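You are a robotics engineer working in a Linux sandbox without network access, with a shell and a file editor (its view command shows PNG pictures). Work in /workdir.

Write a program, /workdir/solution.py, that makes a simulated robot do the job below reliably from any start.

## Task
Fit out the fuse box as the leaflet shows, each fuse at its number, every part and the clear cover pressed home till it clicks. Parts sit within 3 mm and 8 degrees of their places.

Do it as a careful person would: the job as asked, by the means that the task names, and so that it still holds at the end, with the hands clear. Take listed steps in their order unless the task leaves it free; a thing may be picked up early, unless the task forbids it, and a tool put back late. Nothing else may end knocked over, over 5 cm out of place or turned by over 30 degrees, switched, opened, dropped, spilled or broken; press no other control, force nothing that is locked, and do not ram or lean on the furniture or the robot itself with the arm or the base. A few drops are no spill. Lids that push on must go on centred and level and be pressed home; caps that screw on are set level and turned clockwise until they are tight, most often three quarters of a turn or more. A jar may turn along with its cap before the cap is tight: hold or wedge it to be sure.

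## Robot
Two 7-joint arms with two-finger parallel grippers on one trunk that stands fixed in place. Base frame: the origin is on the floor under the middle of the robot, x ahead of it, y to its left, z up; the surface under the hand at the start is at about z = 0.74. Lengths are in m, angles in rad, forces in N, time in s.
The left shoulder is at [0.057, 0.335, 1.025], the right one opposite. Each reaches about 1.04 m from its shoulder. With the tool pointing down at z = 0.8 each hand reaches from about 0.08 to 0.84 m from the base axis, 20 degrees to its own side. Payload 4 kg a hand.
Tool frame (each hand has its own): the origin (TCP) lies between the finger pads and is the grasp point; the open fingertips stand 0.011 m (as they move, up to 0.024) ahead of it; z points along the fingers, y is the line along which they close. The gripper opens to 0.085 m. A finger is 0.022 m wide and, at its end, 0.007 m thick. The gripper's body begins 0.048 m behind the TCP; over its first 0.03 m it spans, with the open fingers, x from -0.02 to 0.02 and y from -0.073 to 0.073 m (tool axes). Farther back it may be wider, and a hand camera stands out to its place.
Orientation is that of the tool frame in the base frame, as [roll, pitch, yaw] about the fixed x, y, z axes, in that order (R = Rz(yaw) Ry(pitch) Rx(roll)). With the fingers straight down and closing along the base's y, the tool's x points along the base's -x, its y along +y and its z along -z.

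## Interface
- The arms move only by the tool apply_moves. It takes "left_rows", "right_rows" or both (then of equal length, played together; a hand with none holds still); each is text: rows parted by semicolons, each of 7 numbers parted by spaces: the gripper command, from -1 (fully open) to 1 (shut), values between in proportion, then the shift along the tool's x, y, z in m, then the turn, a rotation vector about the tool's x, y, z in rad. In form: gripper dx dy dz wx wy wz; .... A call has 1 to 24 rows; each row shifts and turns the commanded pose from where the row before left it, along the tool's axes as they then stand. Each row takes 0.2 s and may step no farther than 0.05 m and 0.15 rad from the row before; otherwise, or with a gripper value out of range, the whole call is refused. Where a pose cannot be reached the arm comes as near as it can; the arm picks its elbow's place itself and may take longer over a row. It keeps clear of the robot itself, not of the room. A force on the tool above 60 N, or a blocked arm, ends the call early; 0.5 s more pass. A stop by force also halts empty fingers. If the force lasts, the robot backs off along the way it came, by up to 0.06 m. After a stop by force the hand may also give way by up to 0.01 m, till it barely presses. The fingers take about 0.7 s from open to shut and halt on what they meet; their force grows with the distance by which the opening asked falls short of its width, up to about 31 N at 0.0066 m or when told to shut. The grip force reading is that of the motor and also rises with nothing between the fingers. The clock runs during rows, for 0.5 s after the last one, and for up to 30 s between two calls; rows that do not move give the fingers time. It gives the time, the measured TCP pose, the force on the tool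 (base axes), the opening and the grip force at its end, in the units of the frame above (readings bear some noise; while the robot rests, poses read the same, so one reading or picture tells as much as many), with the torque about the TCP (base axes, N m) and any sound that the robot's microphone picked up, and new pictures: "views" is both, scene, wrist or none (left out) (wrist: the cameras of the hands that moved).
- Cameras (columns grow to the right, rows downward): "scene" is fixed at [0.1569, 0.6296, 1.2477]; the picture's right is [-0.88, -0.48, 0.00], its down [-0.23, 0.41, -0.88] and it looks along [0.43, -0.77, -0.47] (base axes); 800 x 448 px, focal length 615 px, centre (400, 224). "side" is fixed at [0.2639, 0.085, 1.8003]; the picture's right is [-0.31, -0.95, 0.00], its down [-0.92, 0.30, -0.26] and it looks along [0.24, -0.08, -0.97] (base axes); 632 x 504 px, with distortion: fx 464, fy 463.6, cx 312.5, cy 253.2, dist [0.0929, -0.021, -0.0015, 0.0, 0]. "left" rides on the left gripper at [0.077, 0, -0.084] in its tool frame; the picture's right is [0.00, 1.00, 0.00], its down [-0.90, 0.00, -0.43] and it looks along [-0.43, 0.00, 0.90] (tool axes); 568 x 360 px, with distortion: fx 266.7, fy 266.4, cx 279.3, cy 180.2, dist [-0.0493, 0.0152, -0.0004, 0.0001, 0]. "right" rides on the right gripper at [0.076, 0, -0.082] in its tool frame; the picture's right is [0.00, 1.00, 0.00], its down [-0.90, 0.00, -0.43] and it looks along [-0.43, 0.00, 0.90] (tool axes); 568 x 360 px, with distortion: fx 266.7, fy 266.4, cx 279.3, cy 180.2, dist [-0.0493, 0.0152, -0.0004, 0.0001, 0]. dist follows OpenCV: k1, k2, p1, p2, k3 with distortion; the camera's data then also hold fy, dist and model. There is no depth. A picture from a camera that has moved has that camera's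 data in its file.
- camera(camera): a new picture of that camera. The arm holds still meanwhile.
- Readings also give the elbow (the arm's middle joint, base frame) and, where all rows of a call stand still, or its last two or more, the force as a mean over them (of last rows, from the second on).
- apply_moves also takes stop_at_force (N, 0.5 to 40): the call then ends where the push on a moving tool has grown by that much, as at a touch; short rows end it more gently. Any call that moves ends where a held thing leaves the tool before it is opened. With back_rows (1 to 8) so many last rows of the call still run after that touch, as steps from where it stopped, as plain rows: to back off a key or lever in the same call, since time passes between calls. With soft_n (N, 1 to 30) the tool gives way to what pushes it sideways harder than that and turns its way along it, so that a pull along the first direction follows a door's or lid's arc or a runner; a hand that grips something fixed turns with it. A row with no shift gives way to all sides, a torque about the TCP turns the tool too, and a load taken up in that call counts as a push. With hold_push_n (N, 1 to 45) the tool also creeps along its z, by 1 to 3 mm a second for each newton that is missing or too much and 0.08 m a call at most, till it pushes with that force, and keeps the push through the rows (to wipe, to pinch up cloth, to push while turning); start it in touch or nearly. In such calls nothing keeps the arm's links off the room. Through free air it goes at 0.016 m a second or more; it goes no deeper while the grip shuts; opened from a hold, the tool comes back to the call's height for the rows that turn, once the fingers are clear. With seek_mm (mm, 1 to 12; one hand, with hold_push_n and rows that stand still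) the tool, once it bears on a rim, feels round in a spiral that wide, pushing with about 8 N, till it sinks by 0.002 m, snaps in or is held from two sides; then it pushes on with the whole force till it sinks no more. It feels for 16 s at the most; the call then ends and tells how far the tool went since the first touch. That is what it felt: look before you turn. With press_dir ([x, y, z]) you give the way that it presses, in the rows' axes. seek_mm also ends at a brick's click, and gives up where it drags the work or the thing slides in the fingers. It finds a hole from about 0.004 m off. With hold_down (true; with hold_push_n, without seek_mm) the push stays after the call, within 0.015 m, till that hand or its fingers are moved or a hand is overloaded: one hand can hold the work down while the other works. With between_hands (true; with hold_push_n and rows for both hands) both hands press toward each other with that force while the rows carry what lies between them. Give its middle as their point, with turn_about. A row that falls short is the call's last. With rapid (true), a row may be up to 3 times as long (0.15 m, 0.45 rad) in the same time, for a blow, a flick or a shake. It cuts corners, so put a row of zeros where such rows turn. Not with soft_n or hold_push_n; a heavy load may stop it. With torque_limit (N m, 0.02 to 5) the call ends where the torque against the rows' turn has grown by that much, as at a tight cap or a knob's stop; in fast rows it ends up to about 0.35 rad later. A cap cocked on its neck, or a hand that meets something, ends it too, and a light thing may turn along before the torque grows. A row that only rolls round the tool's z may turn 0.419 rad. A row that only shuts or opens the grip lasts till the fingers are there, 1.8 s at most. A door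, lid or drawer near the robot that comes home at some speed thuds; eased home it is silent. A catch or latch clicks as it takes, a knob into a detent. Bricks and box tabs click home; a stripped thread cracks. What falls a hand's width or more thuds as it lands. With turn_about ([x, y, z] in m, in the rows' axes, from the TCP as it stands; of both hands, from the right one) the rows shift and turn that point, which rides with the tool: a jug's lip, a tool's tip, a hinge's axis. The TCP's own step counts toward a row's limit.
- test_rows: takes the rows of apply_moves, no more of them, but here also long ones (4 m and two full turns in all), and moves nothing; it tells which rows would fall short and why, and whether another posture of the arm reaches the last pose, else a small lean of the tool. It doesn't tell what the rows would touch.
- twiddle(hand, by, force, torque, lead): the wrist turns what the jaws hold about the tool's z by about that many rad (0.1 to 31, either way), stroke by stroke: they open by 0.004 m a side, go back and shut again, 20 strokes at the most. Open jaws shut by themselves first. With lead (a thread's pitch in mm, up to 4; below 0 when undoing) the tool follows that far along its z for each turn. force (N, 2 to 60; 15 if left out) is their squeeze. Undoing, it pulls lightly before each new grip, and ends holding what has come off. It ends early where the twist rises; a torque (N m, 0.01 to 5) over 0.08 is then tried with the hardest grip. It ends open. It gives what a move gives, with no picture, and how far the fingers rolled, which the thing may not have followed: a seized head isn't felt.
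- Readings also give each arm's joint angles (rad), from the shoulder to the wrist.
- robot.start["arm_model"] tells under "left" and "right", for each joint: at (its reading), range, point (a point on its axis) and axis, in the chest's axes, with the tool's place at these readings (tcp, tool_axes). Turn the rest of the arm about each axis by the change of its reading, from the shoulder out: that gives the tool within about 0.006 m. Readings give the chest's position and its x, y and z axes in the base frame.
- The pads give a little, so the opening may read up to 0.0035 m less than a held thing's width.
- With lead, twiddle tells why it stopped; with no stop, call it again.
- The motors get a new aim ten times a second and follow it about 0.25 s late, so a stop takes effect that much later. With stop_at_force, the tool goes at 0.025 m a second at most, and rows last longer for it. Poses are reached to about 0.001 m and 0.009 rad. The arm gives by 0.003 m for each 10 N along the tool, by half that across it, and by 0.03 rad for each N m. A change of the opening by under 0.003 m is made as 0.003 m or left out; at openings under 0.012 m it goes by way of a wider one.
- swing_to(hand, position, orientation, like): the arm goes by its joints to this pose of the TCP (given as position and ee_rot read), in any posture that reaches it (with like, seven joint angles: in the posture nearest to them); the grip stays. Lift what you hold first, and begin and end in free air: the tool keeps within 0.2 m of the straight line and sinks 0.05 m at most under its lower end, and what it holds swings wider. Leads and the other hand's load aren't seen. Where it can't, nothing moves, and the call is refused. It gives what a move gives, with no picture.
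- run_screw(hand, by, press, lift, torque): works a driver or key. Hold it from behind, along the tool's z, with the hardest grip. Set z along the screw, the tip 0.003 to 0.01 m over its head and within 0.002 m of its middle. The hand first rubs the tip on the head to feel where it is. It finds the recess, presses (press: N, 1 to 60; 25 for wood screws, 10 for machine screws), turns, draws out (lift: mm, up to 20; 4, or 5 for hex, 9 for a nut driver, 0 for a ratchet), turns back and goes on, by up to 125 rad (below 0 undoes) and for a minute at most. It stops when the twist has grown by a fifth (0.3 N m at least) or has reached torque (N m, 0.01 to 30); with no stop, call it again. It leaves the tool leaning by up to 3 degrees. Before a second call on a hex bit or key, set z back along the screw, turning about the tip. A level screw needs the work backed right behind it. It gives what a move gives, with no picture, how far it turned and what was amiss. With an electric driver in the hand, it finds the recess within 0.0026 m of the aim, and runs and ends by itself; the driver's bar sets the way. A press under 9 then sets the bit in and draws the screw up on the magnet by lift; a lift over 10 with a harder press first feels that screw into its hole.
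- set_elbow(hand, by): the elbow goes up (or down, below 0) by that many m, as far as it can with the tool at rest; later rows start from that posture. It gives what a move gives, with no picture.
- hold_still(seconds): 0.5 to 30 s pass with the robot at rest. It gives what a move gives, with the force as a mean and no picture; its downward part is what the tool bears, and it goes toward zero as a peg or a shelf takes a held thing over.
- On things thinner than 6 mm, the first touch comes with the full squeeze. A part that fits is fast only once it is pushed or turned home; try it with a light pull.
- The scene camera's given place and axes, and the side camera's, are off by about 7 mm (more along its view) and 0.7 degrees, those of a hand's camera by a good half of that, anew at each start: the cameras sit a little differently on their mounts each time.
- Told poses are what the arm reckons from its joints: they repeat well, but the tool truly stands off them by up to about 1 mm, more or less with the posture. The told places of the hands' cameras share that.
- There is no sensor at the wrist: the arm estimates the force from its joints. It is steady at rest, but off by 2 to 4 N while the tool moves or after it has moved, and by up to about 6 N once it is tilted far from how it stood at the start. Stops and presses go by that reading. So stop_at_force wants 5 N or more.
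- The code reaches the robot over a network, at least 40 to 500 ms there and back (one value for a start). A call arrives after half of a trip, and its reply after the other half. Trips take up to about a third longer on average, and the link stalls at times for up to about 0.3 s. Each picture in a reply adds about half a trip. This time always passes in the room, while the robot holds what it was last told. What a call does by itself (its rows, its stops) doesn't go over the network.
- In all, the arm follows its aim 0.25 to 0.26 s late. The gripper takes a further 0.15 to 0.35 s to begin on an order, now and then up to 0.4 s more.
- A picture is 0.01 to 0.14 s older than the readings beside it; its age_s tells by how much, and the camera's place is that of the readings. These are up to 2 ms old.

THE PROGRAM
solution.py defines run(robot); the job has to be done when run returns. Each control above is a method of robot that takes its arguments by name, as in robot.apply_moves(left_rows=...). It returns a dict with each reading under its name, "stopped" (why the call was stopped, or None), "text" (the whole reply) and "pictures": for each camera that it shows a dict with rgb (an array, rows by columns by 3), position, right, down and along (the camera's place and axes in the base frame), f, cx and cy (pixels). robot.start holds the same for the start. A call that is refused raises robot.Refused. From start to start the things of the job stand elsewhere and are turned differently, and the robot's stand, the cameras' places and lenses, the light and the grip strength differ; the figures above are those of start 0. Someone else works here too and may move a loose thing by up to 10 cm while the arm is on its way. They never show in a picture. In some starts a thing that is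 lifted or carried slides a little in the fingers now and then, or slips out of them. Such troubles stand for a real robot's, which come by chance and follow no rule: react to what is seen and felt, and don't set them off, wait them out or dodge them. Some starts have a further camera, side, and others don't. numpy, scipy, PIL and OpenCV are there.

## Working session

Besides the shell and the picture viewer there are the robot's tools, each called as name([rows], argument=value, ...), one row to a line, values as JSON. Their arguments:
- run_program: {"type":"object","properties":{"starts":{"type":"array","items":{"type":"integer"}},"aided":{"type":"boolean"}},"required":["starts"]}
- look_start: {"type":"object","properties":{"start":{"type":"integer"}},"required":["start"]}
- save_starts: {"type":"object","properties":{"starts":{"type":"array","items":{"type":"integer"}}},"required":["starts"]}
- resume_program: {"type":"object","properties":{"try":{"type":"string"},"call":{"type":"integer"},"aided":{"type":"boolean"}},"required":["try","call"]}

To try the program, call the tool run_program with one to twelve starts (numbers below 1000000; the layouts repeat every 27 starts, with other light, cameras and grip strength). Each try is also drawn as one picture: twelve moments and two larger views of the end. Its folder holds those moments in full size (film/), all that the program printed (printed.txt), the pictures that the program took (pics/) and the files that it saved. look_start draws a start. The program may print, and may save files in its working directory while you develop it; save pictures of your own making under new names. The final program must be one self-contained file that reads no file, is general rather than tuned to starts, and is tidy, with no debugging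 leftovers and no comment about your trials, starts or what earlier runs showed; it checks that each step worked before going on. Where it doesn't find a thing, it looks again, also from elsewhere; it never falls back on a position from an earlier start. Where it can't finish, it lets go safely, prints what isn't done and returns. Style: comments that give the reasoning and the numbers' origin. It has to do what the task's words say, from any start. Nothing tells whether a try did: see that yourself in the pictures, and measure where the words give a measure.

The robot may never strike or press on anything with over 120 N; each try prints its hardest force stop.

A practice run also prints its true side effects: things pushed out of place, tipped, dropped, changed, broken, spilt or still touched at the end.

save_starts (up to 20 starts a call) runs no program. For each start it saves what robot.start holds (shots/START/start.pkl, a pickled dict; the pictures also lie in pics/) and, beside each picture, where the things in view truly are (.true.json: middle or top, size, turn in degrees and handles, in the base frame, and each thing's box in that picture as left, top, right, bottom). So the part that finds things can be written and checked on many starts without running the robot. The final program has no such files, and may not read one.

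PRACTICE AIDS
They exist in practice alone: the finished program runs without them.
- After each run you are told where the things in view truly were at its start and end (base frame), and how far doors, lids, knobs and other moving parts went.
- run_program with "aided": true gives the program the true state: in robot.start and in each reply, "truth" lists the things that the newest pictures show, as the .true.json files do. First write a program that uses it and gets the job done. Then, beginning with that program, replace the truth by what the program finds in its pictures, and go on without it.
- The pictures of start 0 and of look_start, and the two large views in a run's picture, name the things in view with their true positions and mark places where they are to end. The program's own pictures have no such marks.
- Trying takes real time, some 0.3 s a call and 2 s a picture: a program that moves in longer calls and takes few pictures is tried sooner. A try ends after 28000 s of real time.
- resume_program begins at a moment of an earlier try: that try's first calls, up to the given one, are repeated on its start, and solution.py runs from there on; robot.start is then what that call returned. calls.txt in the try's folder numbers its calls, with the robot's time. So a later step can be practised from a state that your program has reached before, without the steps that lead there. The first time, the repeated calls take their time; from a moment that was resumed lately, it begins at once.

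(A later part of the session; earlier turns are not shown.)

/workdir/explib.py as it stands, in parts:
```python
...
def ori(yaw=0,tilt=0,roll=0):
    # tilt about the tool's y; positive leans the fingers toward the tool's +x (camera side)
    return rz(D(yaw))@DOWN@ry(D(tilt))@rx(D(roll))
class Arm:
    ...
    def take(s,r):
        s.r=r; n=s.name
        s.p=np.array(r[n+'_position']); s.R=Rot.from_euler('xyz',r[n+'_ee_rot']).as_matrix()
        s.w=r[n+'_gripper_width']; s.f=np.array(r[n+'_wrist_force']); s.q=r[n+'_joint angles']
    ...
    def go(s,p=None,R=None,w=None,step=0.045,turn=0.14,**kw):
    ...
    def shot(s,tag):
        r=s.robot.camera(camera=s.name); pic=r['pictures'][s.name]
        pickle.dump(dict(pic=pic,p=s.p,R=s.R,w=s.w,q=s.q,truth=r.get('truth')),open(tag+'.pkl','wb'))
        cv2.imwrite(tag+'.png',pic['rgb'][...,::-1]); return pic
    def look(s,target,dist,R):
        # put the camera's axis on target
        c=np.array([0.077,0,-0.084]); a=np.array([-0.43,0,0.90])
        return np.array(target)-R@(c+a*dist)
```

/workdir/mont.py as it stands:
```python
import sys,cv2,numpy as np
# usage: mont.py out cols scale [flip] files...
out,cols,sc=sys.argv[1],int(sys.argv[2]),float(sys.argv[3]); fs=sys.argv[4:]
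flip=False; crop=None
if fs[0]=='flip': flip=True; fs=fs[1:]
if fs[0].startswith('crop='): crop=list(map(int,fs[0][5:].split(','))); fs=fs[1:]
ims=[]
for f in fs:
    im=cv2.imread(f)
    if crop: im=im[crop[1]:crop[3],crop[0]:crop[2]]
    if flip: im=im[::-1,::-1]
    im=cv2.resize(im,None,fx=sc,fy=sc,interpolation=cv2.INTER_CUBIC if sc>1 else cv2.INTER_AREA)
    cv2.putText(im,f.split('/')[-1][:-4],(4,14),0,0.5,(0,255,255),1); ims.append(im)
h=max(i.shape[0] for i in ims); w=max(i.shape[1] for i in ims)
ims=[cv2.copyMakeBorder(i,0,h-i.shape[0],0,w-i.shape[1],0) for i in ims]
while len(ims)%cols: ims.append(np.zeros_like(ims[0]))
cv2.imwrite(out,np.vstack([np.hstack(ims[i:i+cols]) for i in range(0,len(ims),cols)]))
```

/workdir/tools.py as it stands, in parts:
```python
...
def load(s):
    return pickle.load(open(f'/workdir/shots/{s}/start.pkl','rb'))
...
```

View /workdir/tmp/a.png

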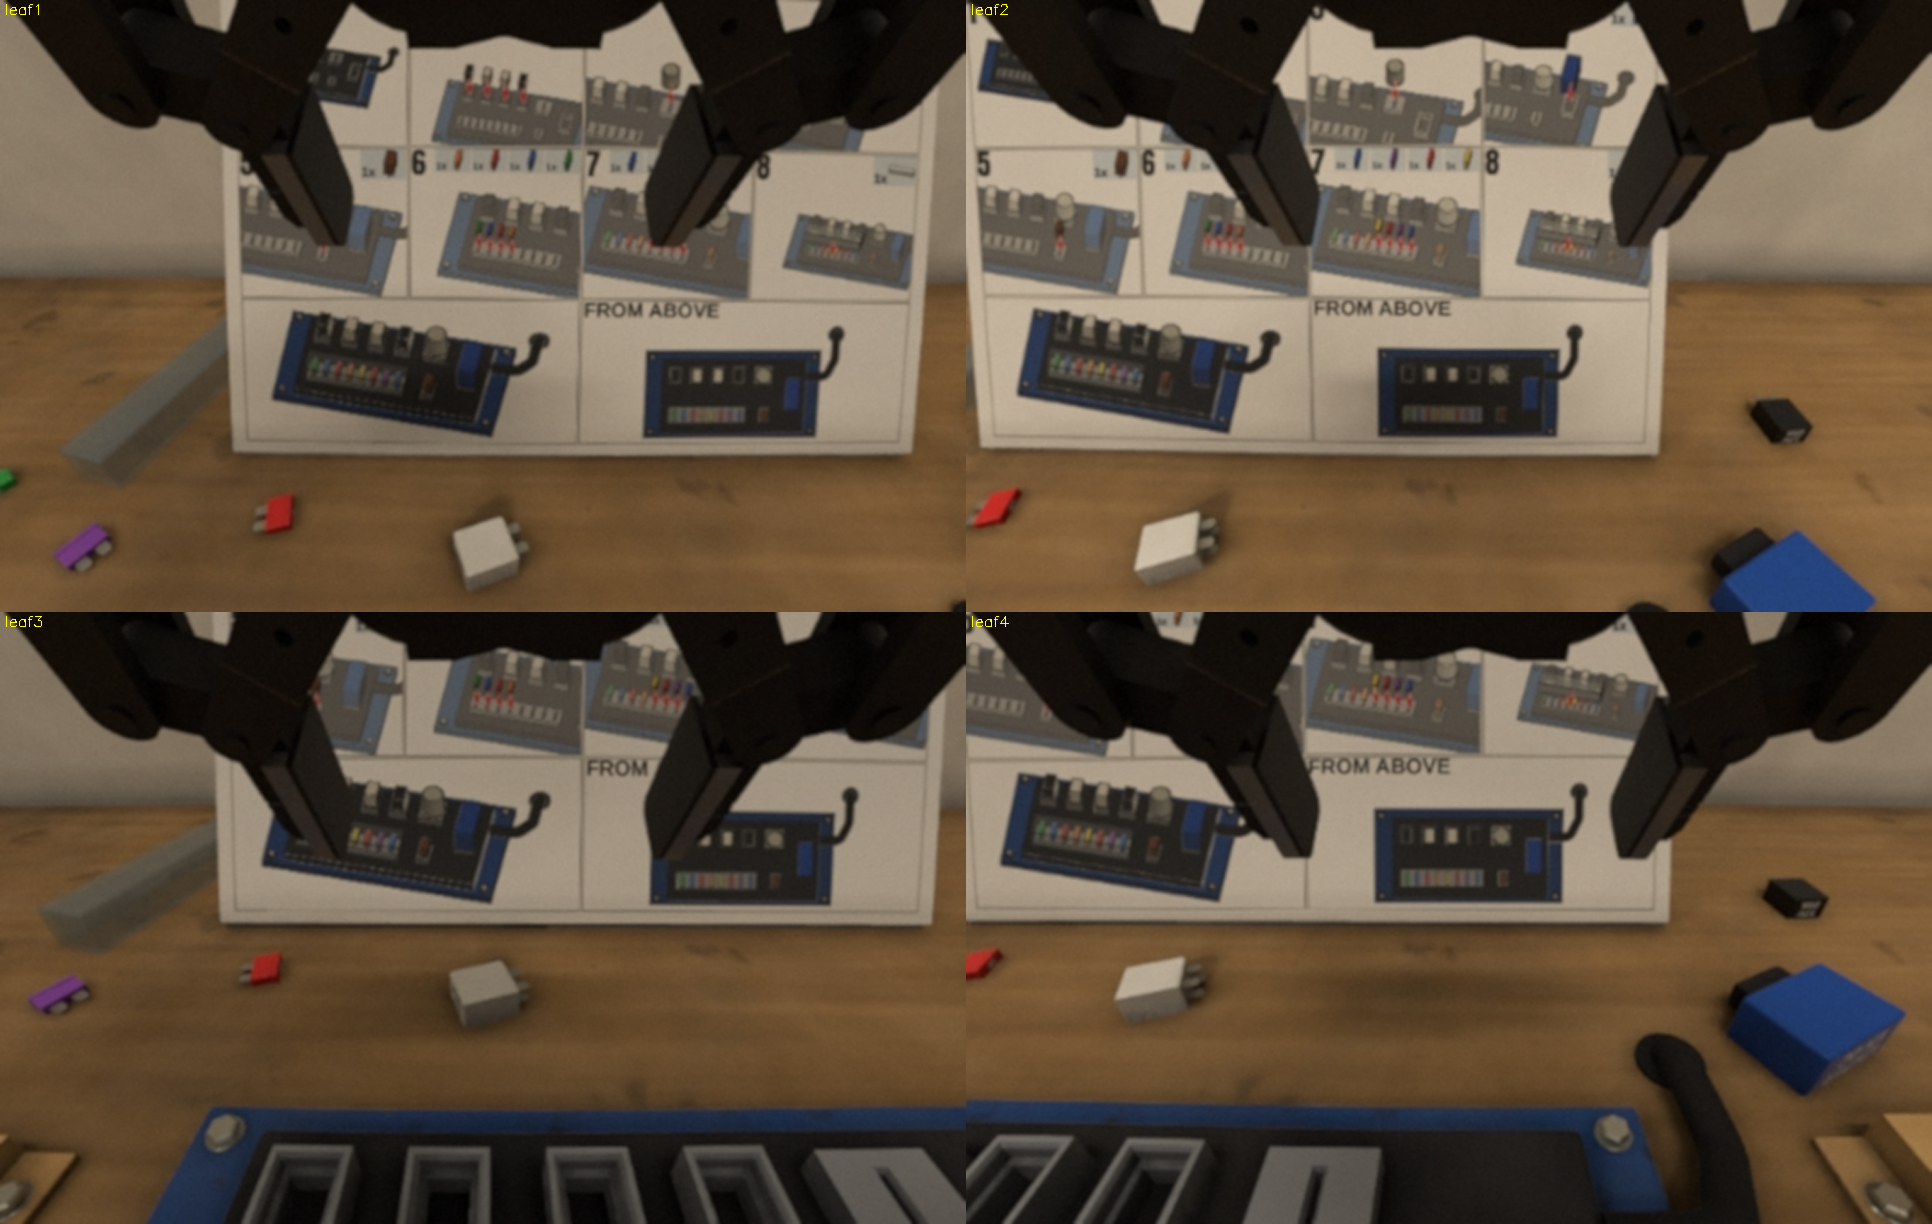

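View /workdir/tmp/b.png

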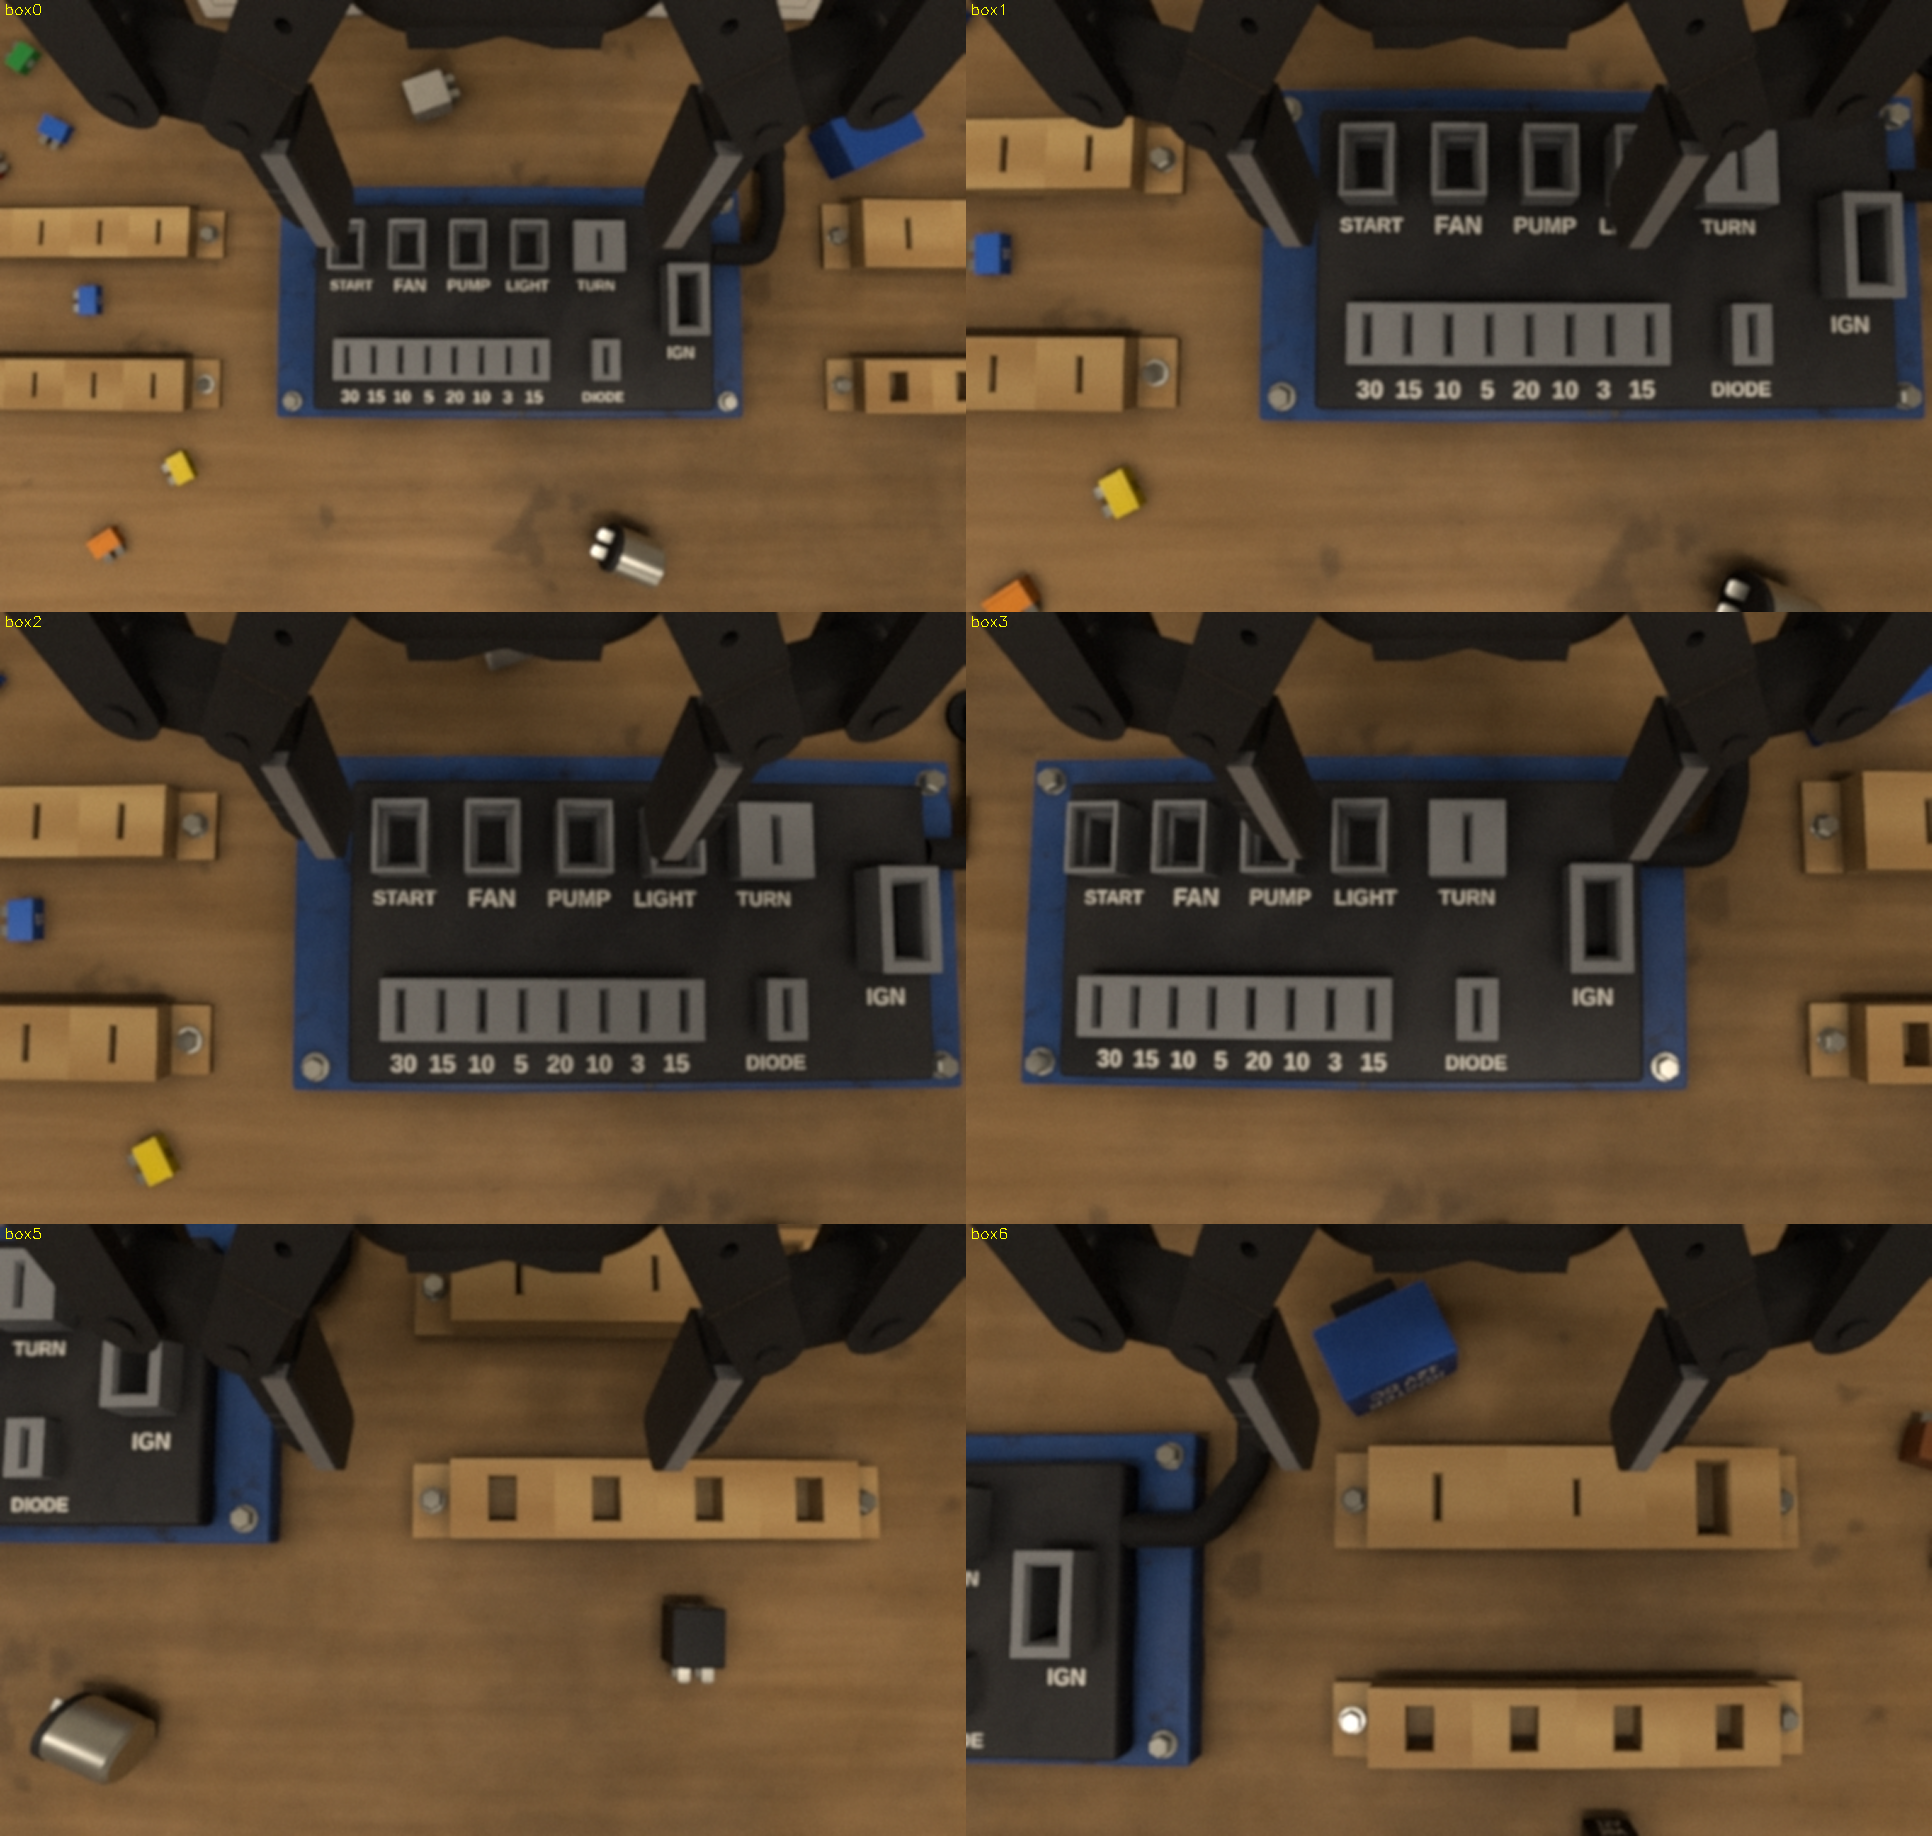

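```bash
cd /workdir/runs/004_start0; python3 /workdir/mont.py /workdir/tmp/a.png 2 1.6 flip part0.png part1.png part3.png part4.png; grep -c . printed.txt; grep '^off' printed.txt | head -5
```

```text
43
off right [ 0.633 -0.05   0.831] 0.0227 0.029 [0.391, 1.431, -0.112, 0.037, -0.061, 2.047, 2.693]
off right [ 0.633 -0.16   0.831] 0.0235 0.027 [0.209, 1.176, -0.127, 0.628, 0.002, 1.735, 2.859]
off right [ 0.583 -0.16   0.831] 0.0235 0.028 [0.218, 1.025, -0.113, 0.974, -0.019, 1.538, 2.848]
off right [ 0.563 -0.36   0.831] 0.0229 0.027 [-0.257, 0.972, -0.433, 1.185, 0.321, 1.468, 2.965]
off right [ 0.663 -0.38   0.831] 0.0232 0.024 [-0.187, 1.269, -0.567, 0.503, 0.511, 1.854, 3.061]
```

View /workdir/tmp/a.png

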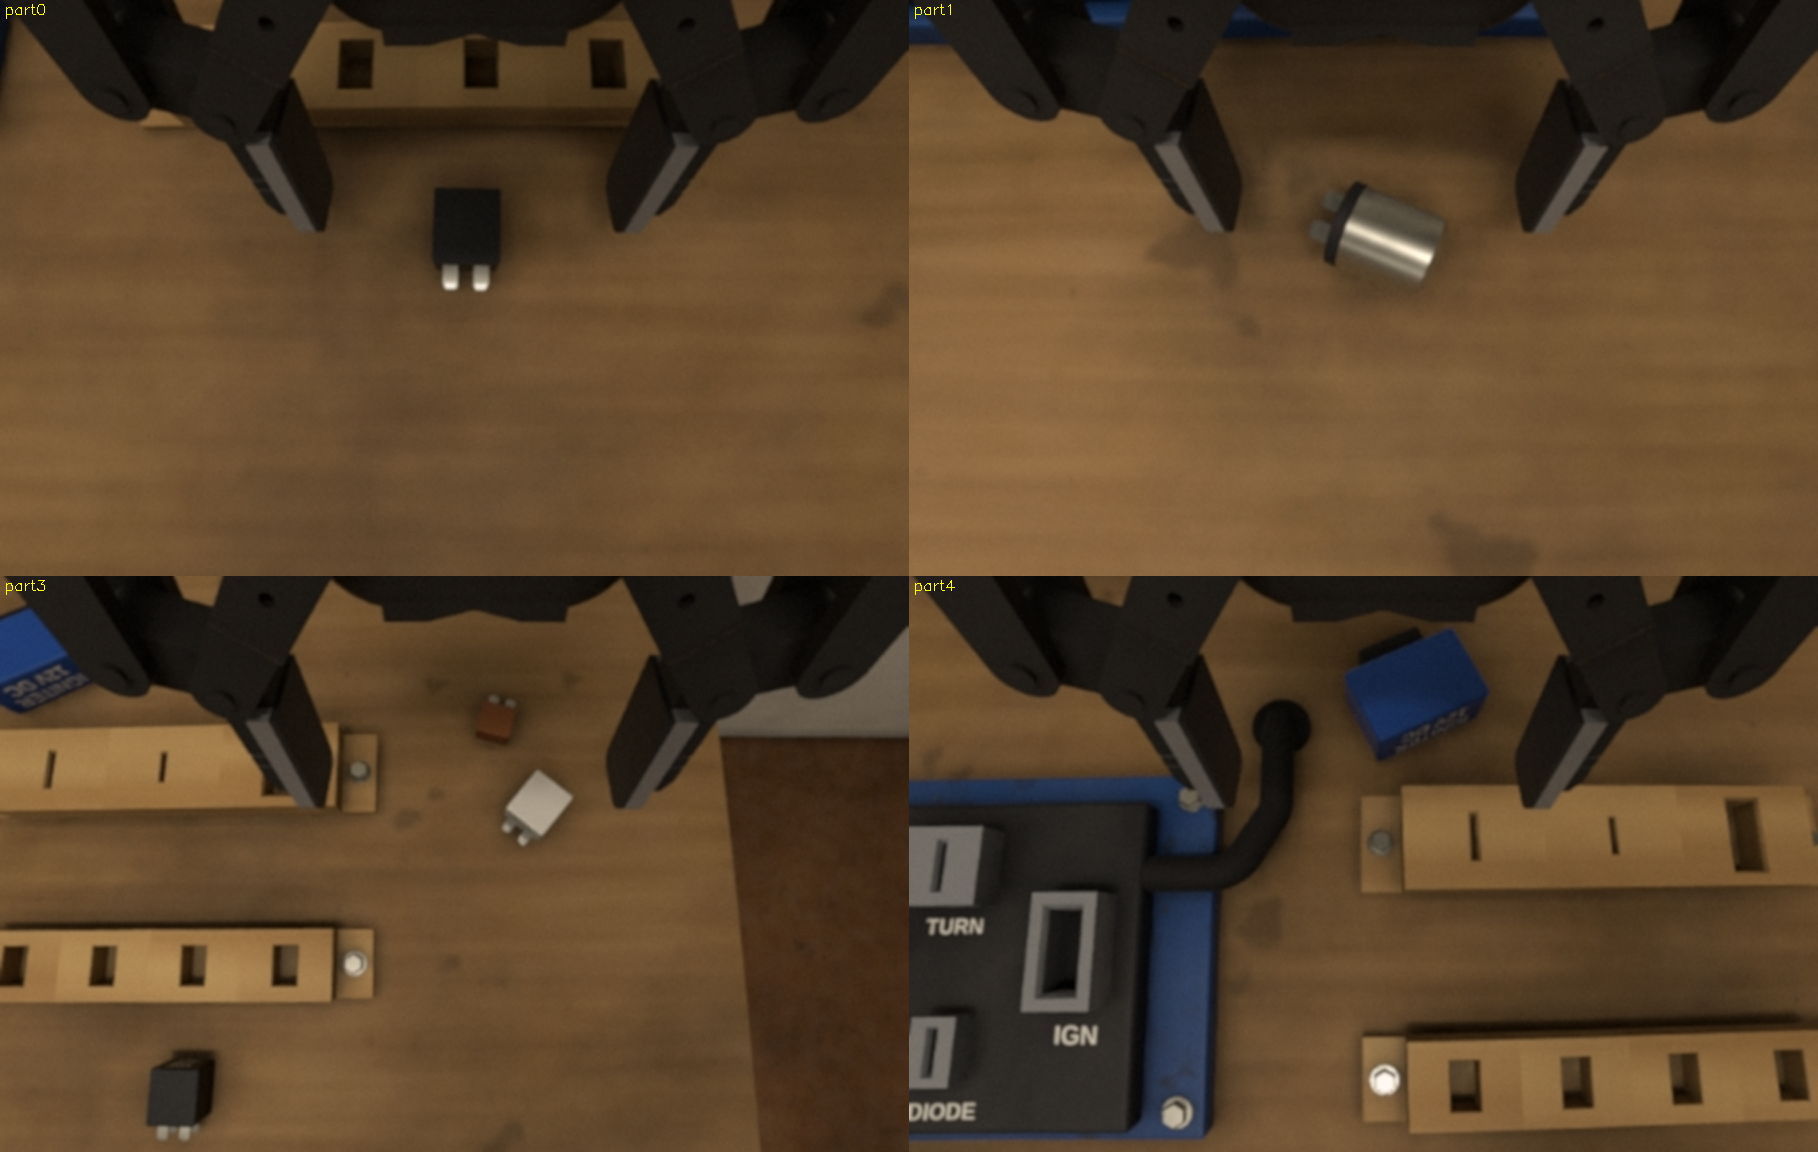

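```bash
cd /workdir; cat >> explib.py <<'E'

def skew(a): return np.array([[0,-a[2],a[1]],[a[2],0,-a[0]],[-a[1],a[0],0]])
class Kin:
    def __init__(s,start,name):
        m=start['arm_model'][name]; c=np.array(start['chest position']); A=np.array(start['chest axes']).T
        s.q0=np.array(m['at']); s.lo,s.hi=np.array(m['range']).T
        s.pt=np.array(m['point'])@A.T+c; s.ax=np.array(m['axis'])@A.T; s.ax/=np.linalg.norm(s.ax,axis=1)[:,None]
        s.p0=A@m['tcp']+c; s.R0=Rot.from_matrix(A@np.array(m['tool_axes']).T).as_matrix()
        s.K=[skew(a) for a in s.ax]; s.K2=[k@k for k in s.K]
    def fk(s,q):
        R=np.eye(3); t=np.zeros(3); P=[]; A=[]
        for i in range(7):
            P.append(R@s.pt[i]+t); A.append(R@s.ax[i]); d=q[i]-s.q0[i]
            Ri=np.eye(3)+np.sin(d)*s.K[i]+(1-np.cos(d))*s.K2[i]
            t=t+R@(s.pt[i]-Ri@s.pt[i]); R=R@Ri
        return R@s.p0+t,R@s.R0,np.array(P),np.array(A)
    def ik(s,p,R,q,it=60,margin=0.1):
        q=np.array(q,float); lo,hi=s.lo+margin,s.hi-margin
        for k in range(it):
            pp,RR,P,A=s.fk(q); e=np.r_[p-pp,0.3*cv2.Rodrigues(R@RR.T)[0].ravel()]
            if np.linalg.norm(e)<2e-4: return q
            J=np.vstack([np.cross(A,pp-P).T,0.3*A.T])
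            free=np.ones(7,bool)
            for _ in range(2):
                Jf=J*free; dq=Jf.T@np.linalg.solve(Jf@Jf.T+1e-4*np.eye(6),e)
                free&=~(((q<=lo)&(dq<0))|((q>=hi)&(dq>0)))
            q=np.clip(q+dq*min(1,0.4/np.abs(dq).max()),lo,hi)
        return None
    def best(s,p,R,qn,n=24,seed=0):
        rng=np.random.default_rng(seed); out=[]
        for k in range(n):
            q0=qn if k==0 else np.array([rng.uniform(-1.5,1.5),rng.uniform(0.3,1.2),rng.uniform(-1.5,1.5),1.4,rng.uniform(-2,2),rng.uniform(-0.5,1.6),rng.uniform(-2.8,2.8)])
            q=s.ik(p,R,q0)
            if q is not None:
                m=np.minimum(q-s.lo,s.hi-q); el=s.fk(q)[2][3]
                out.append((np.exp(-m/0.25).sum()+0.03*np.abs(q-qn).sum()-2*el[2],q))
        return min(out,key=lambda a:a[0])[1] if out else None
def swing(a,p,R,q=None):
    if not hasattr(a,'kin'): a.kin=Kin(a.robot.start,a.name)
    if q is None: q=a.kin.best(np.array(p),R,np.array(a.q))
    if q is None: print('no ik',np.round(p,3)); return None
    try:
        r=a.robot.swing_to(hand=a.name,position=[float(v) for v in p],orientation=[float(v) for v in Rot.from_matrix(R).as_euler('xyz')],like=[float(v) for v in q])
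    except a.robot.Refused as e:
        print('refused',np.round(p,3),e); return None
    a.take(r); a.cp=np.array(p,float); a.cR=R.copy()
    print('swing',np.round(p,3),'err',np.round(a.p-p,4),np.round(Rot.from_matrix(a.R.T@R).as_rotvec(),4),'q',np.round(q,2),np.round(a.q,2),r['clock'],r['stopped'])
    return r
E
cat > solution.py <<'E'
import sys; sys.path.insert(0,'/workdir')
from explib import *
def run(robot):
    L=Arm(robot,'left'); R=Arm(robot,'right')
    swing(L,[0.40,0.40,1.0],ori())
    k=0
    for (x,y,d,yaw,tl) in [(0.57,-0.1,0.24,0,10),(0.54,-0.04,0.17,0,0),(0.54,-0.16,0.17,0,0),(0.60,-0.16,0.17,0,0),(0.60,-0.05,0.17,0,0),(0.56,-0.1,0.2,0,-25),
         (0.56,-0.1,0.18,45,0),(0.56,-0.06,0.17,90,0),(0.56,-0.16,0.17,90,0),(0.56,-0.13,0.17,90,-25),(0.56,-0.13,0.17,90,25),(0.55,-0.14,0.18,135,10),(0.55,-0.14,0.18,180,25),(0.55,-0.14,0.18,-90,20),(0.55,-0.14,0.18,-45,10),
         (0.53,-0.36,0.17,0,0),(0.62,-0.38,0.17,0,0),(0.57,-0.37,0.2,90,0),(0.57,-0.37,0.2,0,-30)]:
        o=ori(yaw,tl)
        if swing(R,R.look([x,y,0.77 if y>-0.3 else 0.76],d,o),o): R.shot('box%02d'%k)
        k+=1
    swing(R,[0.4,-0.4,1.0],ori())
    for (x,y,d,yaw,tl) in [(0.53,0.18,0.17,0,0),(0.63,0.18,0.17,0,0),(0.58,0.18,0.2,-90,0),(0.58,0.18,0.2,0,-30),(0.55,-0.04,0.18,0,0),(0.55,-0.04,0.18,-90,0),(0.55,-0.04,0.18,-45,-20)]:
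        o=ori(yaw,tl)
        if swing(L,L.look([x,y,0.76],d,o),o): L.shot('box%02d'%k)
        k+=1
    # the right gripper seen by the left camera
    o=ori(-90,-50)
    swing(L,L.look([0.45,-0.12,1.02],0.30,o),o)
    for j,(yaw,w) in enumerate([(0,0.085),(0,0.02),(90,0.02),(90,0.085),(90,0.0)]):
        swing(R,[0.45,-0.12,0.95],ori(yaw)); R.go(w=w); r=robot.hold_still(seconds=1.0); R.take(r); L.shot('grip%d'%j); R.shot('self%d'%j); print(R.w)
E
```

```text
(no output)
```

run_program(starts=[0])

```text
start 0: the program ran to its end; ended at 205 s after 80 calls; force stops 0; side effects: none; picture: runs/005_start0/film.png
truly, at the start (base frame, m): green thirty amp fuse middle [0.756, 0.234, 0.743], turned 56.0 degrees; blue fifteen amp fuse middle [0.583, 0.177, 0.743], turned 93.0 degrees; red ten amp fuse middle [0.741, 0.06, 0.743], turned 106.0 degrees; orange five amp fuse middle [0.42, 0.156, 0.743], turned -147.0 degrees; yellow twenty amp fuse middle [0.471, 0.11, 0.743], turned 118.0 degrees; red ten amp fuse middle [0.677, 0.249, 0.743], turned -59.0 degrees; purple three amp fuse middle [0.72, 0.149, 0.743], turned -118.0 degrees; blue fifteen amp fuse middle [0.7, 0.206, 0.743], turned 154.0 degrees; black relay middle [0.464, -0.447, 0.747], turned 179.0 degrees; white relay middle [0.721, -0.059, 0.747], turned -70.0 degrees; white relay middle [0.604, -0.62, 0.747], turned 140.0 degrees; black relay middle [0.808, -0.41, 0.747], turned 4.0 degrees; round flasher middle [0.424, -0.183, 0.754], turned -113.0 degrees; brown diode middle [0.658, -0.603, 0.745], turned -16.0 degrees; blue igniter middle [0.699, -0.345, 0.752], turned 26.0 degrees; clear fuse cover middle [0.824, 0.155, 0.753], turned 166.0 degrees
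truly, at the end (base frame, m): green thirty amp fuse middle [0.756, 0.234, 0.743], turned 56.0 degrees; blue fifteen amp fuse middle [0.583, 0.177, 0.743], turned 93.0 degrees; red ten amp fuse middle [0.741, 0.06, 0.743], turned 106.0 degrees; orange five amp fuse middle [0.42, 0.156, 0.743], turned -147.0 degrees; yellow twenty amp fuse middle [0.471, 0.11, 0.743], turned 118.0 degrees; red ten amp fuse middle [0.677, 0.249, 0.743], turned -59.0 degrees; purple three amp fuse middle [0.72, 0.149, 0.743], turned -118.0 degrees; blue fifteen amp fuse middle [0.7, 0.206, 0.743], turned 154.0 degrees; black relay middle [0.464, -0.447, 0.747], turned 179.0 degrees; white relay middle [0.721, -0.059, 0.747], turned -70.0 degrees; white relay middle [0.604, -0.62, 0.747], turned 140.0 degrees; black relay middle [0.808, -0.41, 0.747], turned 4.0 degrees; round flasher middle [0.424, -0.183, 0.754], turned -113.0 degrees; brown diode middle [0.658, -0.603, 0.745], turned -16.0 degrees; blue igniter middle [0.699, -0.345, 0.752], turned 26.0 degrees; clear fuse cover middle [0.824, 0.155, 0.753], turned 166.0 degrees
1.74  1.88 -0.62  1.41 -2.14] [ 0.89  0.62  1.74  1.88 -0.62  1.41 -2.15] 94.3 None
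swing [0.534 0.18  0.829] err [-0.0002  0.     -0.0004] [-0.0036  0.      0.0016] q [-0.08  0.79 -0.65  1.61  0.56  0.93  2.37] [-0.08  0.79 -0.64  1.62  0.56  0.93  2.38] 98.1 None
swing [0.634 0.18  0.829] err [ 0.0001 -0.0003  0.0001] [-0.0016 -0.002  -0.0016] q [-0.05  0.97 -0.66  1.21  0.59  1.14  2.51] [-0.05  0.97 -0.66  1.21  0.58  1.15  2.52] 100.6 None
swing [0.58  0.189 0.856] err [-0.0003  0.0003  0.0003] [-0.0016 -0.     -0.0018] q [ 0.17  0.73 -0.16  1.44  0.13  0.98 -1.93] [ 0.18  0.73 -0.14  1.44  0.11  0.99 -1.92] 114.9 None
swing [0.524 0.18  0.839] err [ 0.0001 -0.0003 -0.0003] [0.0039 0.0004 0.0005] q [ 0.39  0.52 -0.07  2.17  1.7   0.26  1.05] [ 0.38  0.52 -0.09  2.17  1.7   0.27  1.05] 124.9 None
swing [ 0.55  -0.04   0.838] err [ 0.0001  0.0002 -0.0001] [-0.0016  0.      0.0004] q [ 0.51  0.93 -0.29  1.11  0.26  1.14  2.34] [ 0.51  0.93 -0.3   1.11  0.27  1.14  2.33] 130.7 None
swing [ 0.55  -0.04   0.838] err [ 0.0001 -0.0004  0.    ] [-0.0016 -0.002  -0.0038] q [ 0.88  0.94  0.52  1.13 -0.45  1.18 -1.94] [ 0.88  0.94  0.53  1.13 -0.46  1.19 -1.93] 144.5 None
swing [ 0.531 -0.021  0.833] err [-0.0003 -0.0001  0.    ] [ 0.0005  0.0019 -0.003 ] q [ 0.95  0.73  0.54  1.71 -0.84  0.58 -2.27] [ 0.96  0.73  0.55  1.71 -0.86  0.58 -2.25] 147.7 None
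swing [0.45  0.056 1.1  ] err [-0.0001 -0.0002  0.0003] [ 0.0007 -0.0017 -0.0024] q [ 0.06  0.26 -0.03  1.75 -0.94  1.22 -1.28] [ 0.08  0.26 -0.02  1.75 -0.94  1.22 -1.28] 152.2 None
swing [ 0.45 -0.12  0.95] err [-0.0005 -0.0001  0.    ] [-0.0016 -0.002  -0.0006] q [ 0.18  0.45 -0.46  1.65  0.22  1.09  2.45] [ 0.18  0.46 -0.46  1.65  0.22  1.09  2.44] 166.3 None
0.0851
swing [ 0.45 -0.12  0.95] err [-0.0004 -0.0002  0.    ] [-0.0016 -0.002  -0.0006] q [ 0.17  0.45 -0.46  1.65  0.22  1.09  2.44] [ 0.18  0.46 -0.46  1.65  0.22  1.09  2.44] 171.0 None
0.0201
swing [ 0.45 -0.12  0.95] err [-0.0004  0.0002 -0.0003] [-0.0016 -0.     -0.0022] q [ 0.16  0.46 -0.48  1.65  0.23  1.09 -2.28] [ 0.17  0.45 -0.47  1.66  0.23  1.09 -2.28] 190.3 None
0.0201
swing [ 0.45 -0.12  0.95] err [-0.0004  0.0002 -0.0004] [-0.0016 -0.     -0.0022] q [ 0.17  0.46 -0.47  1.65  0.23  1.09 -2.27] [ 0.17  0.46 -0.47  1.66  0.23  1.09 -2.28] 195.0 None
0.0851
swing [ 0.45 -0.12  0.95] err [-0.0004  0.0002 -0.0004] [-0.0016 -0.     -0.0022] q [ 0.17  0.46 -0.47  1.65  0.23  1.09 -2.27] [ 0.17  0.46 -0.47  1.66  0.23  1.09 -2.28] 200.6 None
0.0
```

```bash
cd /workdir/runs/005_start0; cut -c1-170 printed.txt | head -22; python3 /workdir/mont.py /workdir/tmp/a.png 3 1.1 flip grip*.png self1.png
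```

```text
swing [0.4 0.4 1. ] err [-0.0001  0.      0.0001] [-0.0036  0.      0.0036] q [-1.18  0.77 -1.72  1.83  0.76  1.49  2.46] [-1.18  0.77 -1.72  1.83  0.76  1.49  2.46] 2.7 
swing [ 0.567 -0.1    0.905] err [-0.      0.0003  0.0002] [-0.0009 -0.0005  0.0016] q [ 0.09  0.93 -0.72  1.06  0.46  1.47  2.44] [ 0.09  0.93 -0.72  1.06  0.46  1.47  2
swing [ 0.544 -0.04   0.839] err [-0.0001 -0.0004  0.0003] [ 0.0004  0.002  -0.0016] q [ 0.24  0.88 -0.59  1.33  0.51  1.08  2.25] [ 0.23  0.88 -0.6   1.34  0.52  1.08  2
swing [ 0.544 -0.16   0.839] err [-0.0001 -0.0001  0.0002] [ 0.0036  0.002  -0.0016] q [-0.02  0.79 -0.62  1.54  0.52  0.97  2.39] [-0.03  0.79 -0.62  1.55  0.53  0.97  2
swing [ 0.604 -0.16   0.839] err [ 0.0002  0.     -0.0004] [ 0.0016  0.     -0.0036] q [-0.01  0.9  -0.61  1.31  0.53  1.1   2.47] [-0.01  0.9  -0.61  1.31  0.53  1.09  2
swing [ 0.604 -0.05   0.839] err [ 0.0002  0.     -0.    ] [-0.0004  0.002  -0.0016] q [ 0.22  0.98 -0.6   1.11  0.53  1.19  2.35] [ 0.22  0.98 -0.6   1.11  0.53  1.19  2
swing [ 0.511 -0.1    0.853] err [-0.0007 -0.0001 -0.    ] [0.0023 0.0017 0.0014] q [ 0.45  0.54 -0.23  1.99  0.99  0.45  1.64] [ 0.44  0.54 -0.25  1.99  1.01  0.45  1.62
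swing [ 0.56  -0.1    0.848] err [ 0.0003 -0.0007 -0.0005] [ 0.0016 -0.003   0.0032] q [ 0.77  0.82  0.63  1.42 -0.51  1.07 -2.4 ] [ 0.78  0.82  0.64  1.42 -0.52  1.08 -2
swing [ 0.56  -0.056  0.839] err [ 0.0001  0.0002 -0.0002] [ 0.0016 -0.003   0.0018] q [ 0.73  0.83  0.44  1.34 -0.37  1.05 -1.8 ] [ 0.73  0.83  0.44  1.33 -0.37  1.06 -1
swing [ 0.56  -0.156  0.839] err [ 0.0002 -0.0008  0.0002] [ 0.0006  0.     -0.0002] q [ 0.59  0.75  0.44  1.51 -0.36  0.96 -1.62] [ 0.58  0.75  0.43  1.51 -0.36  0.96 -1
swing [ 0.56  -0.156  0.834] err [-0.0007 -0.0001  0.0001] [ 0.0009 -0.0003  0.0053] q [ 0.16  0.73  0.12  1.64 -0.7   0.88 -1.16] [ 0.17  0.73  0.14  1.64 -0.71  0.88 -1
swing [ 0.56  -0.097  0.831] err [ 0.0007 -0.0003 -0.0002] [ 0.0017  0.0023 -0.0002] q [ 0.89  1.01  0.6   1.14 -0.12  1.3  -2.02] [ 0.89  1.01  0.6   1.14 -0.13  1.3  -2
swing [ 0.541 -0.131  0.847] err [-0.0005 -0.0001  0.    ] [ 0.0033 -0.0035  0.0014] q [ 0.69  0.68  0.33  1.61 -0.06  0.82 -1.19] [ 0.69  0.68  0.32  1.61 -0.04  0.82 -1
swing [ 0.517 -0.14   0.841] err [-0.0003  0.0002 -0.0002] [ 0.0029 -0.0007 -0.0027] q [ 0.72  0.53  0.26  2.06  0.41  0.19 -0.9 ] [ 0.72  0.53  0.27  2.06  0.41  0.19 -0
swing [ 0.55  -0.166  0.843] err [ 0.0006 -0.0001 -0.0002] [-0.0007  0.0041  0.0002] q [ 0.11  0.68 -0.    1.65 -0.48  0.83  1.79] [ 0.11  0.68 -0.    1.65 -0.47  0.83  1
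swing [ 0.559 -0.149  0.847] err [-0.0001 -0.     -0.0002] [-0.0014 -0.0015 -0.0012] q [ 0.22  0.78 -0.07  1.38 -0.11  1.07  2.14] [ 0.21  0.78 -0.08  1.38 -0.11  1.08  2
swing [ 0.534 -0.36   0.829] err [-0.0006  0.     -0.0003] [-0.0006  0.      0.0016] q [-0.66  0.94 -1.07  1.69  0.92  1.1   2.45] [-0.66  0.94 -1.06  1.69  0.91  1.09  2
swing [ 0.624 -0.38   0.829] err [-0.0006  0.     -0.0004] [-0.0006 -0.002   0.0016] q [-0.56  1.06 -1.03  1.33  0.91  1.24  2.63] [-0.55  1.06 -1.02  1.33  0.9   1.24  2
swing [ 0.57  -0.379  0.856] err [-0.0002 -0.0004 -0.0001] [-0.0006  0.002   0.0018] q [-0.26  0.69 -0.27  1.54  0.21  0.94 -1.65] [-0.24  0.69 -0.22  1.54  0.17  0.93 -1
swing [ 0.514 -0.37   0.839] err [-0.0002  0.      0.0001] [ 0.0053  0.0004 -0.0005] q [-0.39  0.5  -0.34  2.3  -0.53 -0.18 -2.46] [-0.41  0.5  -0.35  2.3  -0.51 -0.18 -2
swing [ 0.4 -0.4  1. ] err [0.0002 0.0003 0.0001] [ 0.0016 -0.001   0.0004] q [ 0.89  0.62  1.74  1.88 -0.62  1.41 -2.14] [ 0.89  0.62  1.74  1.88 -0.62  1.41 -2.15] 94.3
swing [0.534 0.18  0.829] err [-0.0002  0.     -0.0004] [-0.0036  0.      0.0016] q [-0.08  0.79 -0.65  1.61  0.56  0.93  2.37] [-0.08  0.79 -0.64  1.62  0.56  0.93  2.38
```

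View /workdir/tmp/a.png

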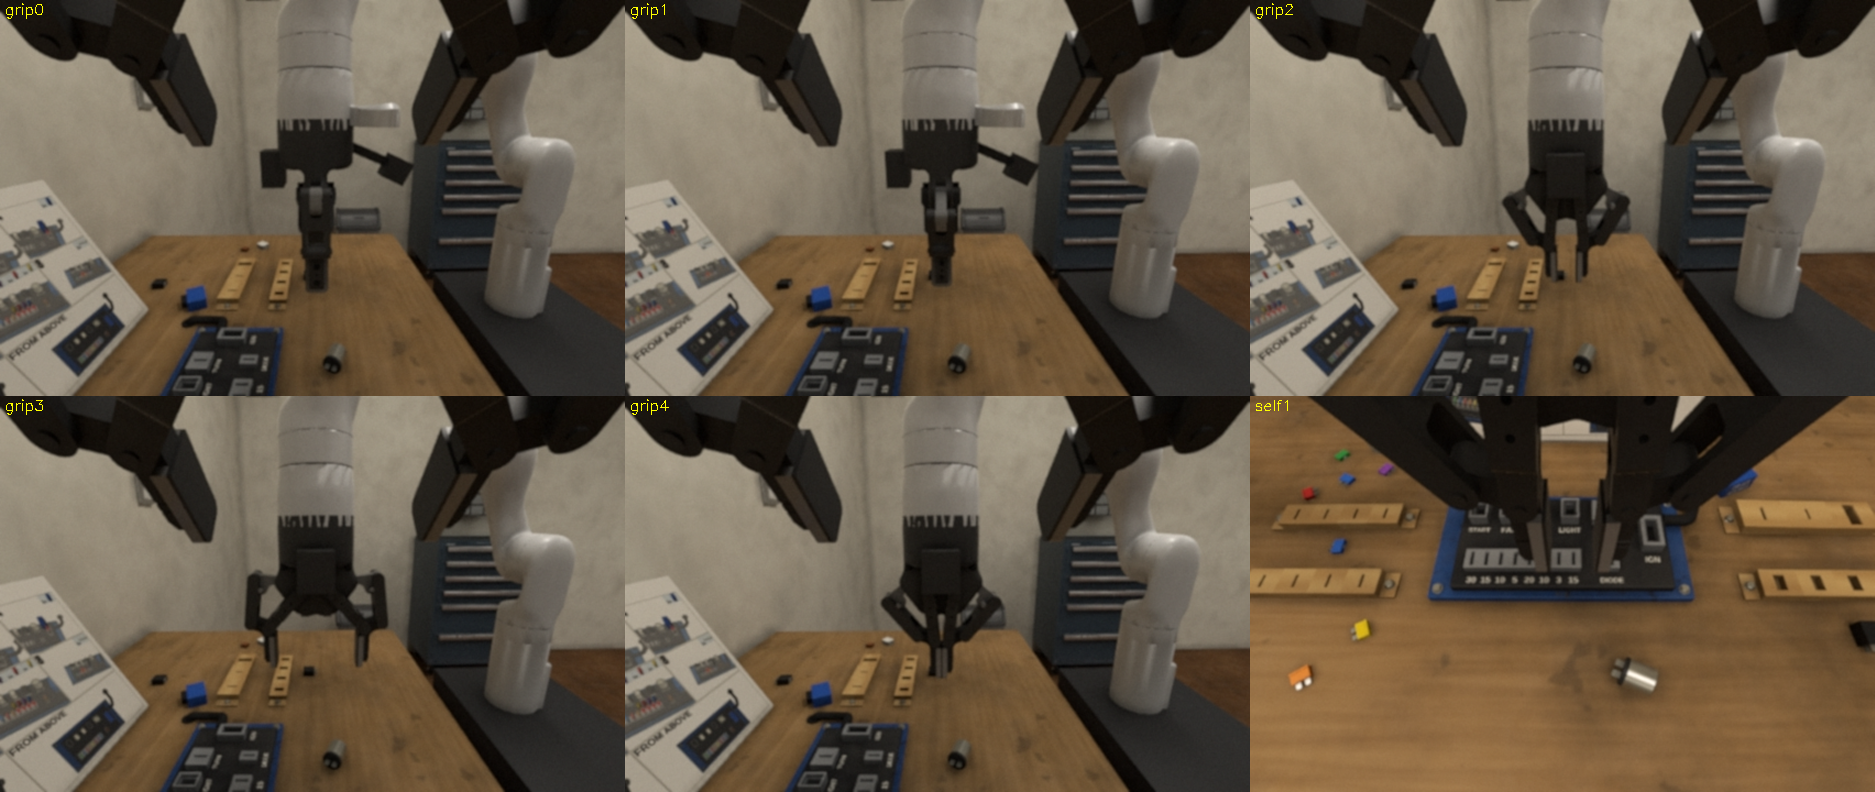

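```bash
cd /workdir; cat > vis.py <<'E'
import numpy as np, cv2, pickle
from scipy.spatial.transform import Rotation as Rot
def ld(f): return pickle.load(open(f,'rb'))
def camR(pic):
    R=np.array([pic['right'],pic['down'],pic['along']]).T
    u,s,v=np.linalg.svd(R); return u@v
def proj(pic,P,c=None,R=None):
    c=pic['position'] if c is None else c; R=camR(pic) if R is None else R
    X=(np.asarray(P)-c)@R; x=X[...,0]/X[...,2]; y=X[...,1]/X[...,2]
    k=pic.get('dist',np.zeros(5)); r2=x*x+y*y; g=1+r2*(k[0]+r2*(k[1]+r2*k[4]))
    xd=x*g+2*k[2]*x*y+k[3]*(r2+2*x*x); yd=y*g+k[2]*(r2+2*y*y)+2*k[3]*x*y
    return np.stack([pic['f']*xd+pic['cx'],pic.get('fy',pic['f'])*yd+pic['cy']],-1)
def ortho(pic,o,u,v,nu,nv,res,c=None,R=None):
    i,j=np.meshgrid(np.arange(nu),np.arange(nv)); P=np.asarray(o)+(i[...,None]*np.asarray(u)+j[...,None]*np.asarray(v))*res
    uv=proj(pic,P,c,R).astype(np.float32)
    return cv2.remap(pic['rgb'],uv[...,0],uv[...,1],cv2.INTER_CUBIC)
def save(name,rgb,scale=1):
    if scale!=1: rgb=cv2.resize(rgb,None,fx=scale,fy=scale,interpolation=cv2.INTER_CUBIC)
    cv2.imwrite(name,np.ascontiguousarray(rgb[...,::-1]))
def gamma(im,g=0.6): return (255*(im/255.)**g).astype(np.uint8)
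E
python3 - <<'E'
from vis import *
out=[]
for g,s,ax in [(1,1,0),(2,2,1),(3,3,1)]:
    a=ld(f'runs/005_start0/grip{g}.pkl'); b=ld(f'runs/005_start0/self{s}.pkl')
    u=b['R'][:,ax]; v=b['R'][:,2]; res=0.0004
    im=gamma(ortho(a['pic'],b['p']-0.12*u-0.2*v,u,v,600,600,res)).copy()
    for k in range(-120,121,20):
        x=int((k+120)/0.4); cv2.line(im,(x,0),(x,599),(0,255,0) if k else (255,0,0),1); cv2.putText(im,str(k),(x+2,595),0,0.35,(255,255,0))
    for k in range(-200,41,20):
        x=int((k+200)/0.4); cv2.line(im,(0,x),(599,x),(0,255,0) if k else (255,0,0),1); cv2.putText(im,str(k),(2,x-2),0,0.35,(255,255,0))
    out.append(im)
save('tmp/a.png',np.hstack(out))
E
```

```text
(no output)
```

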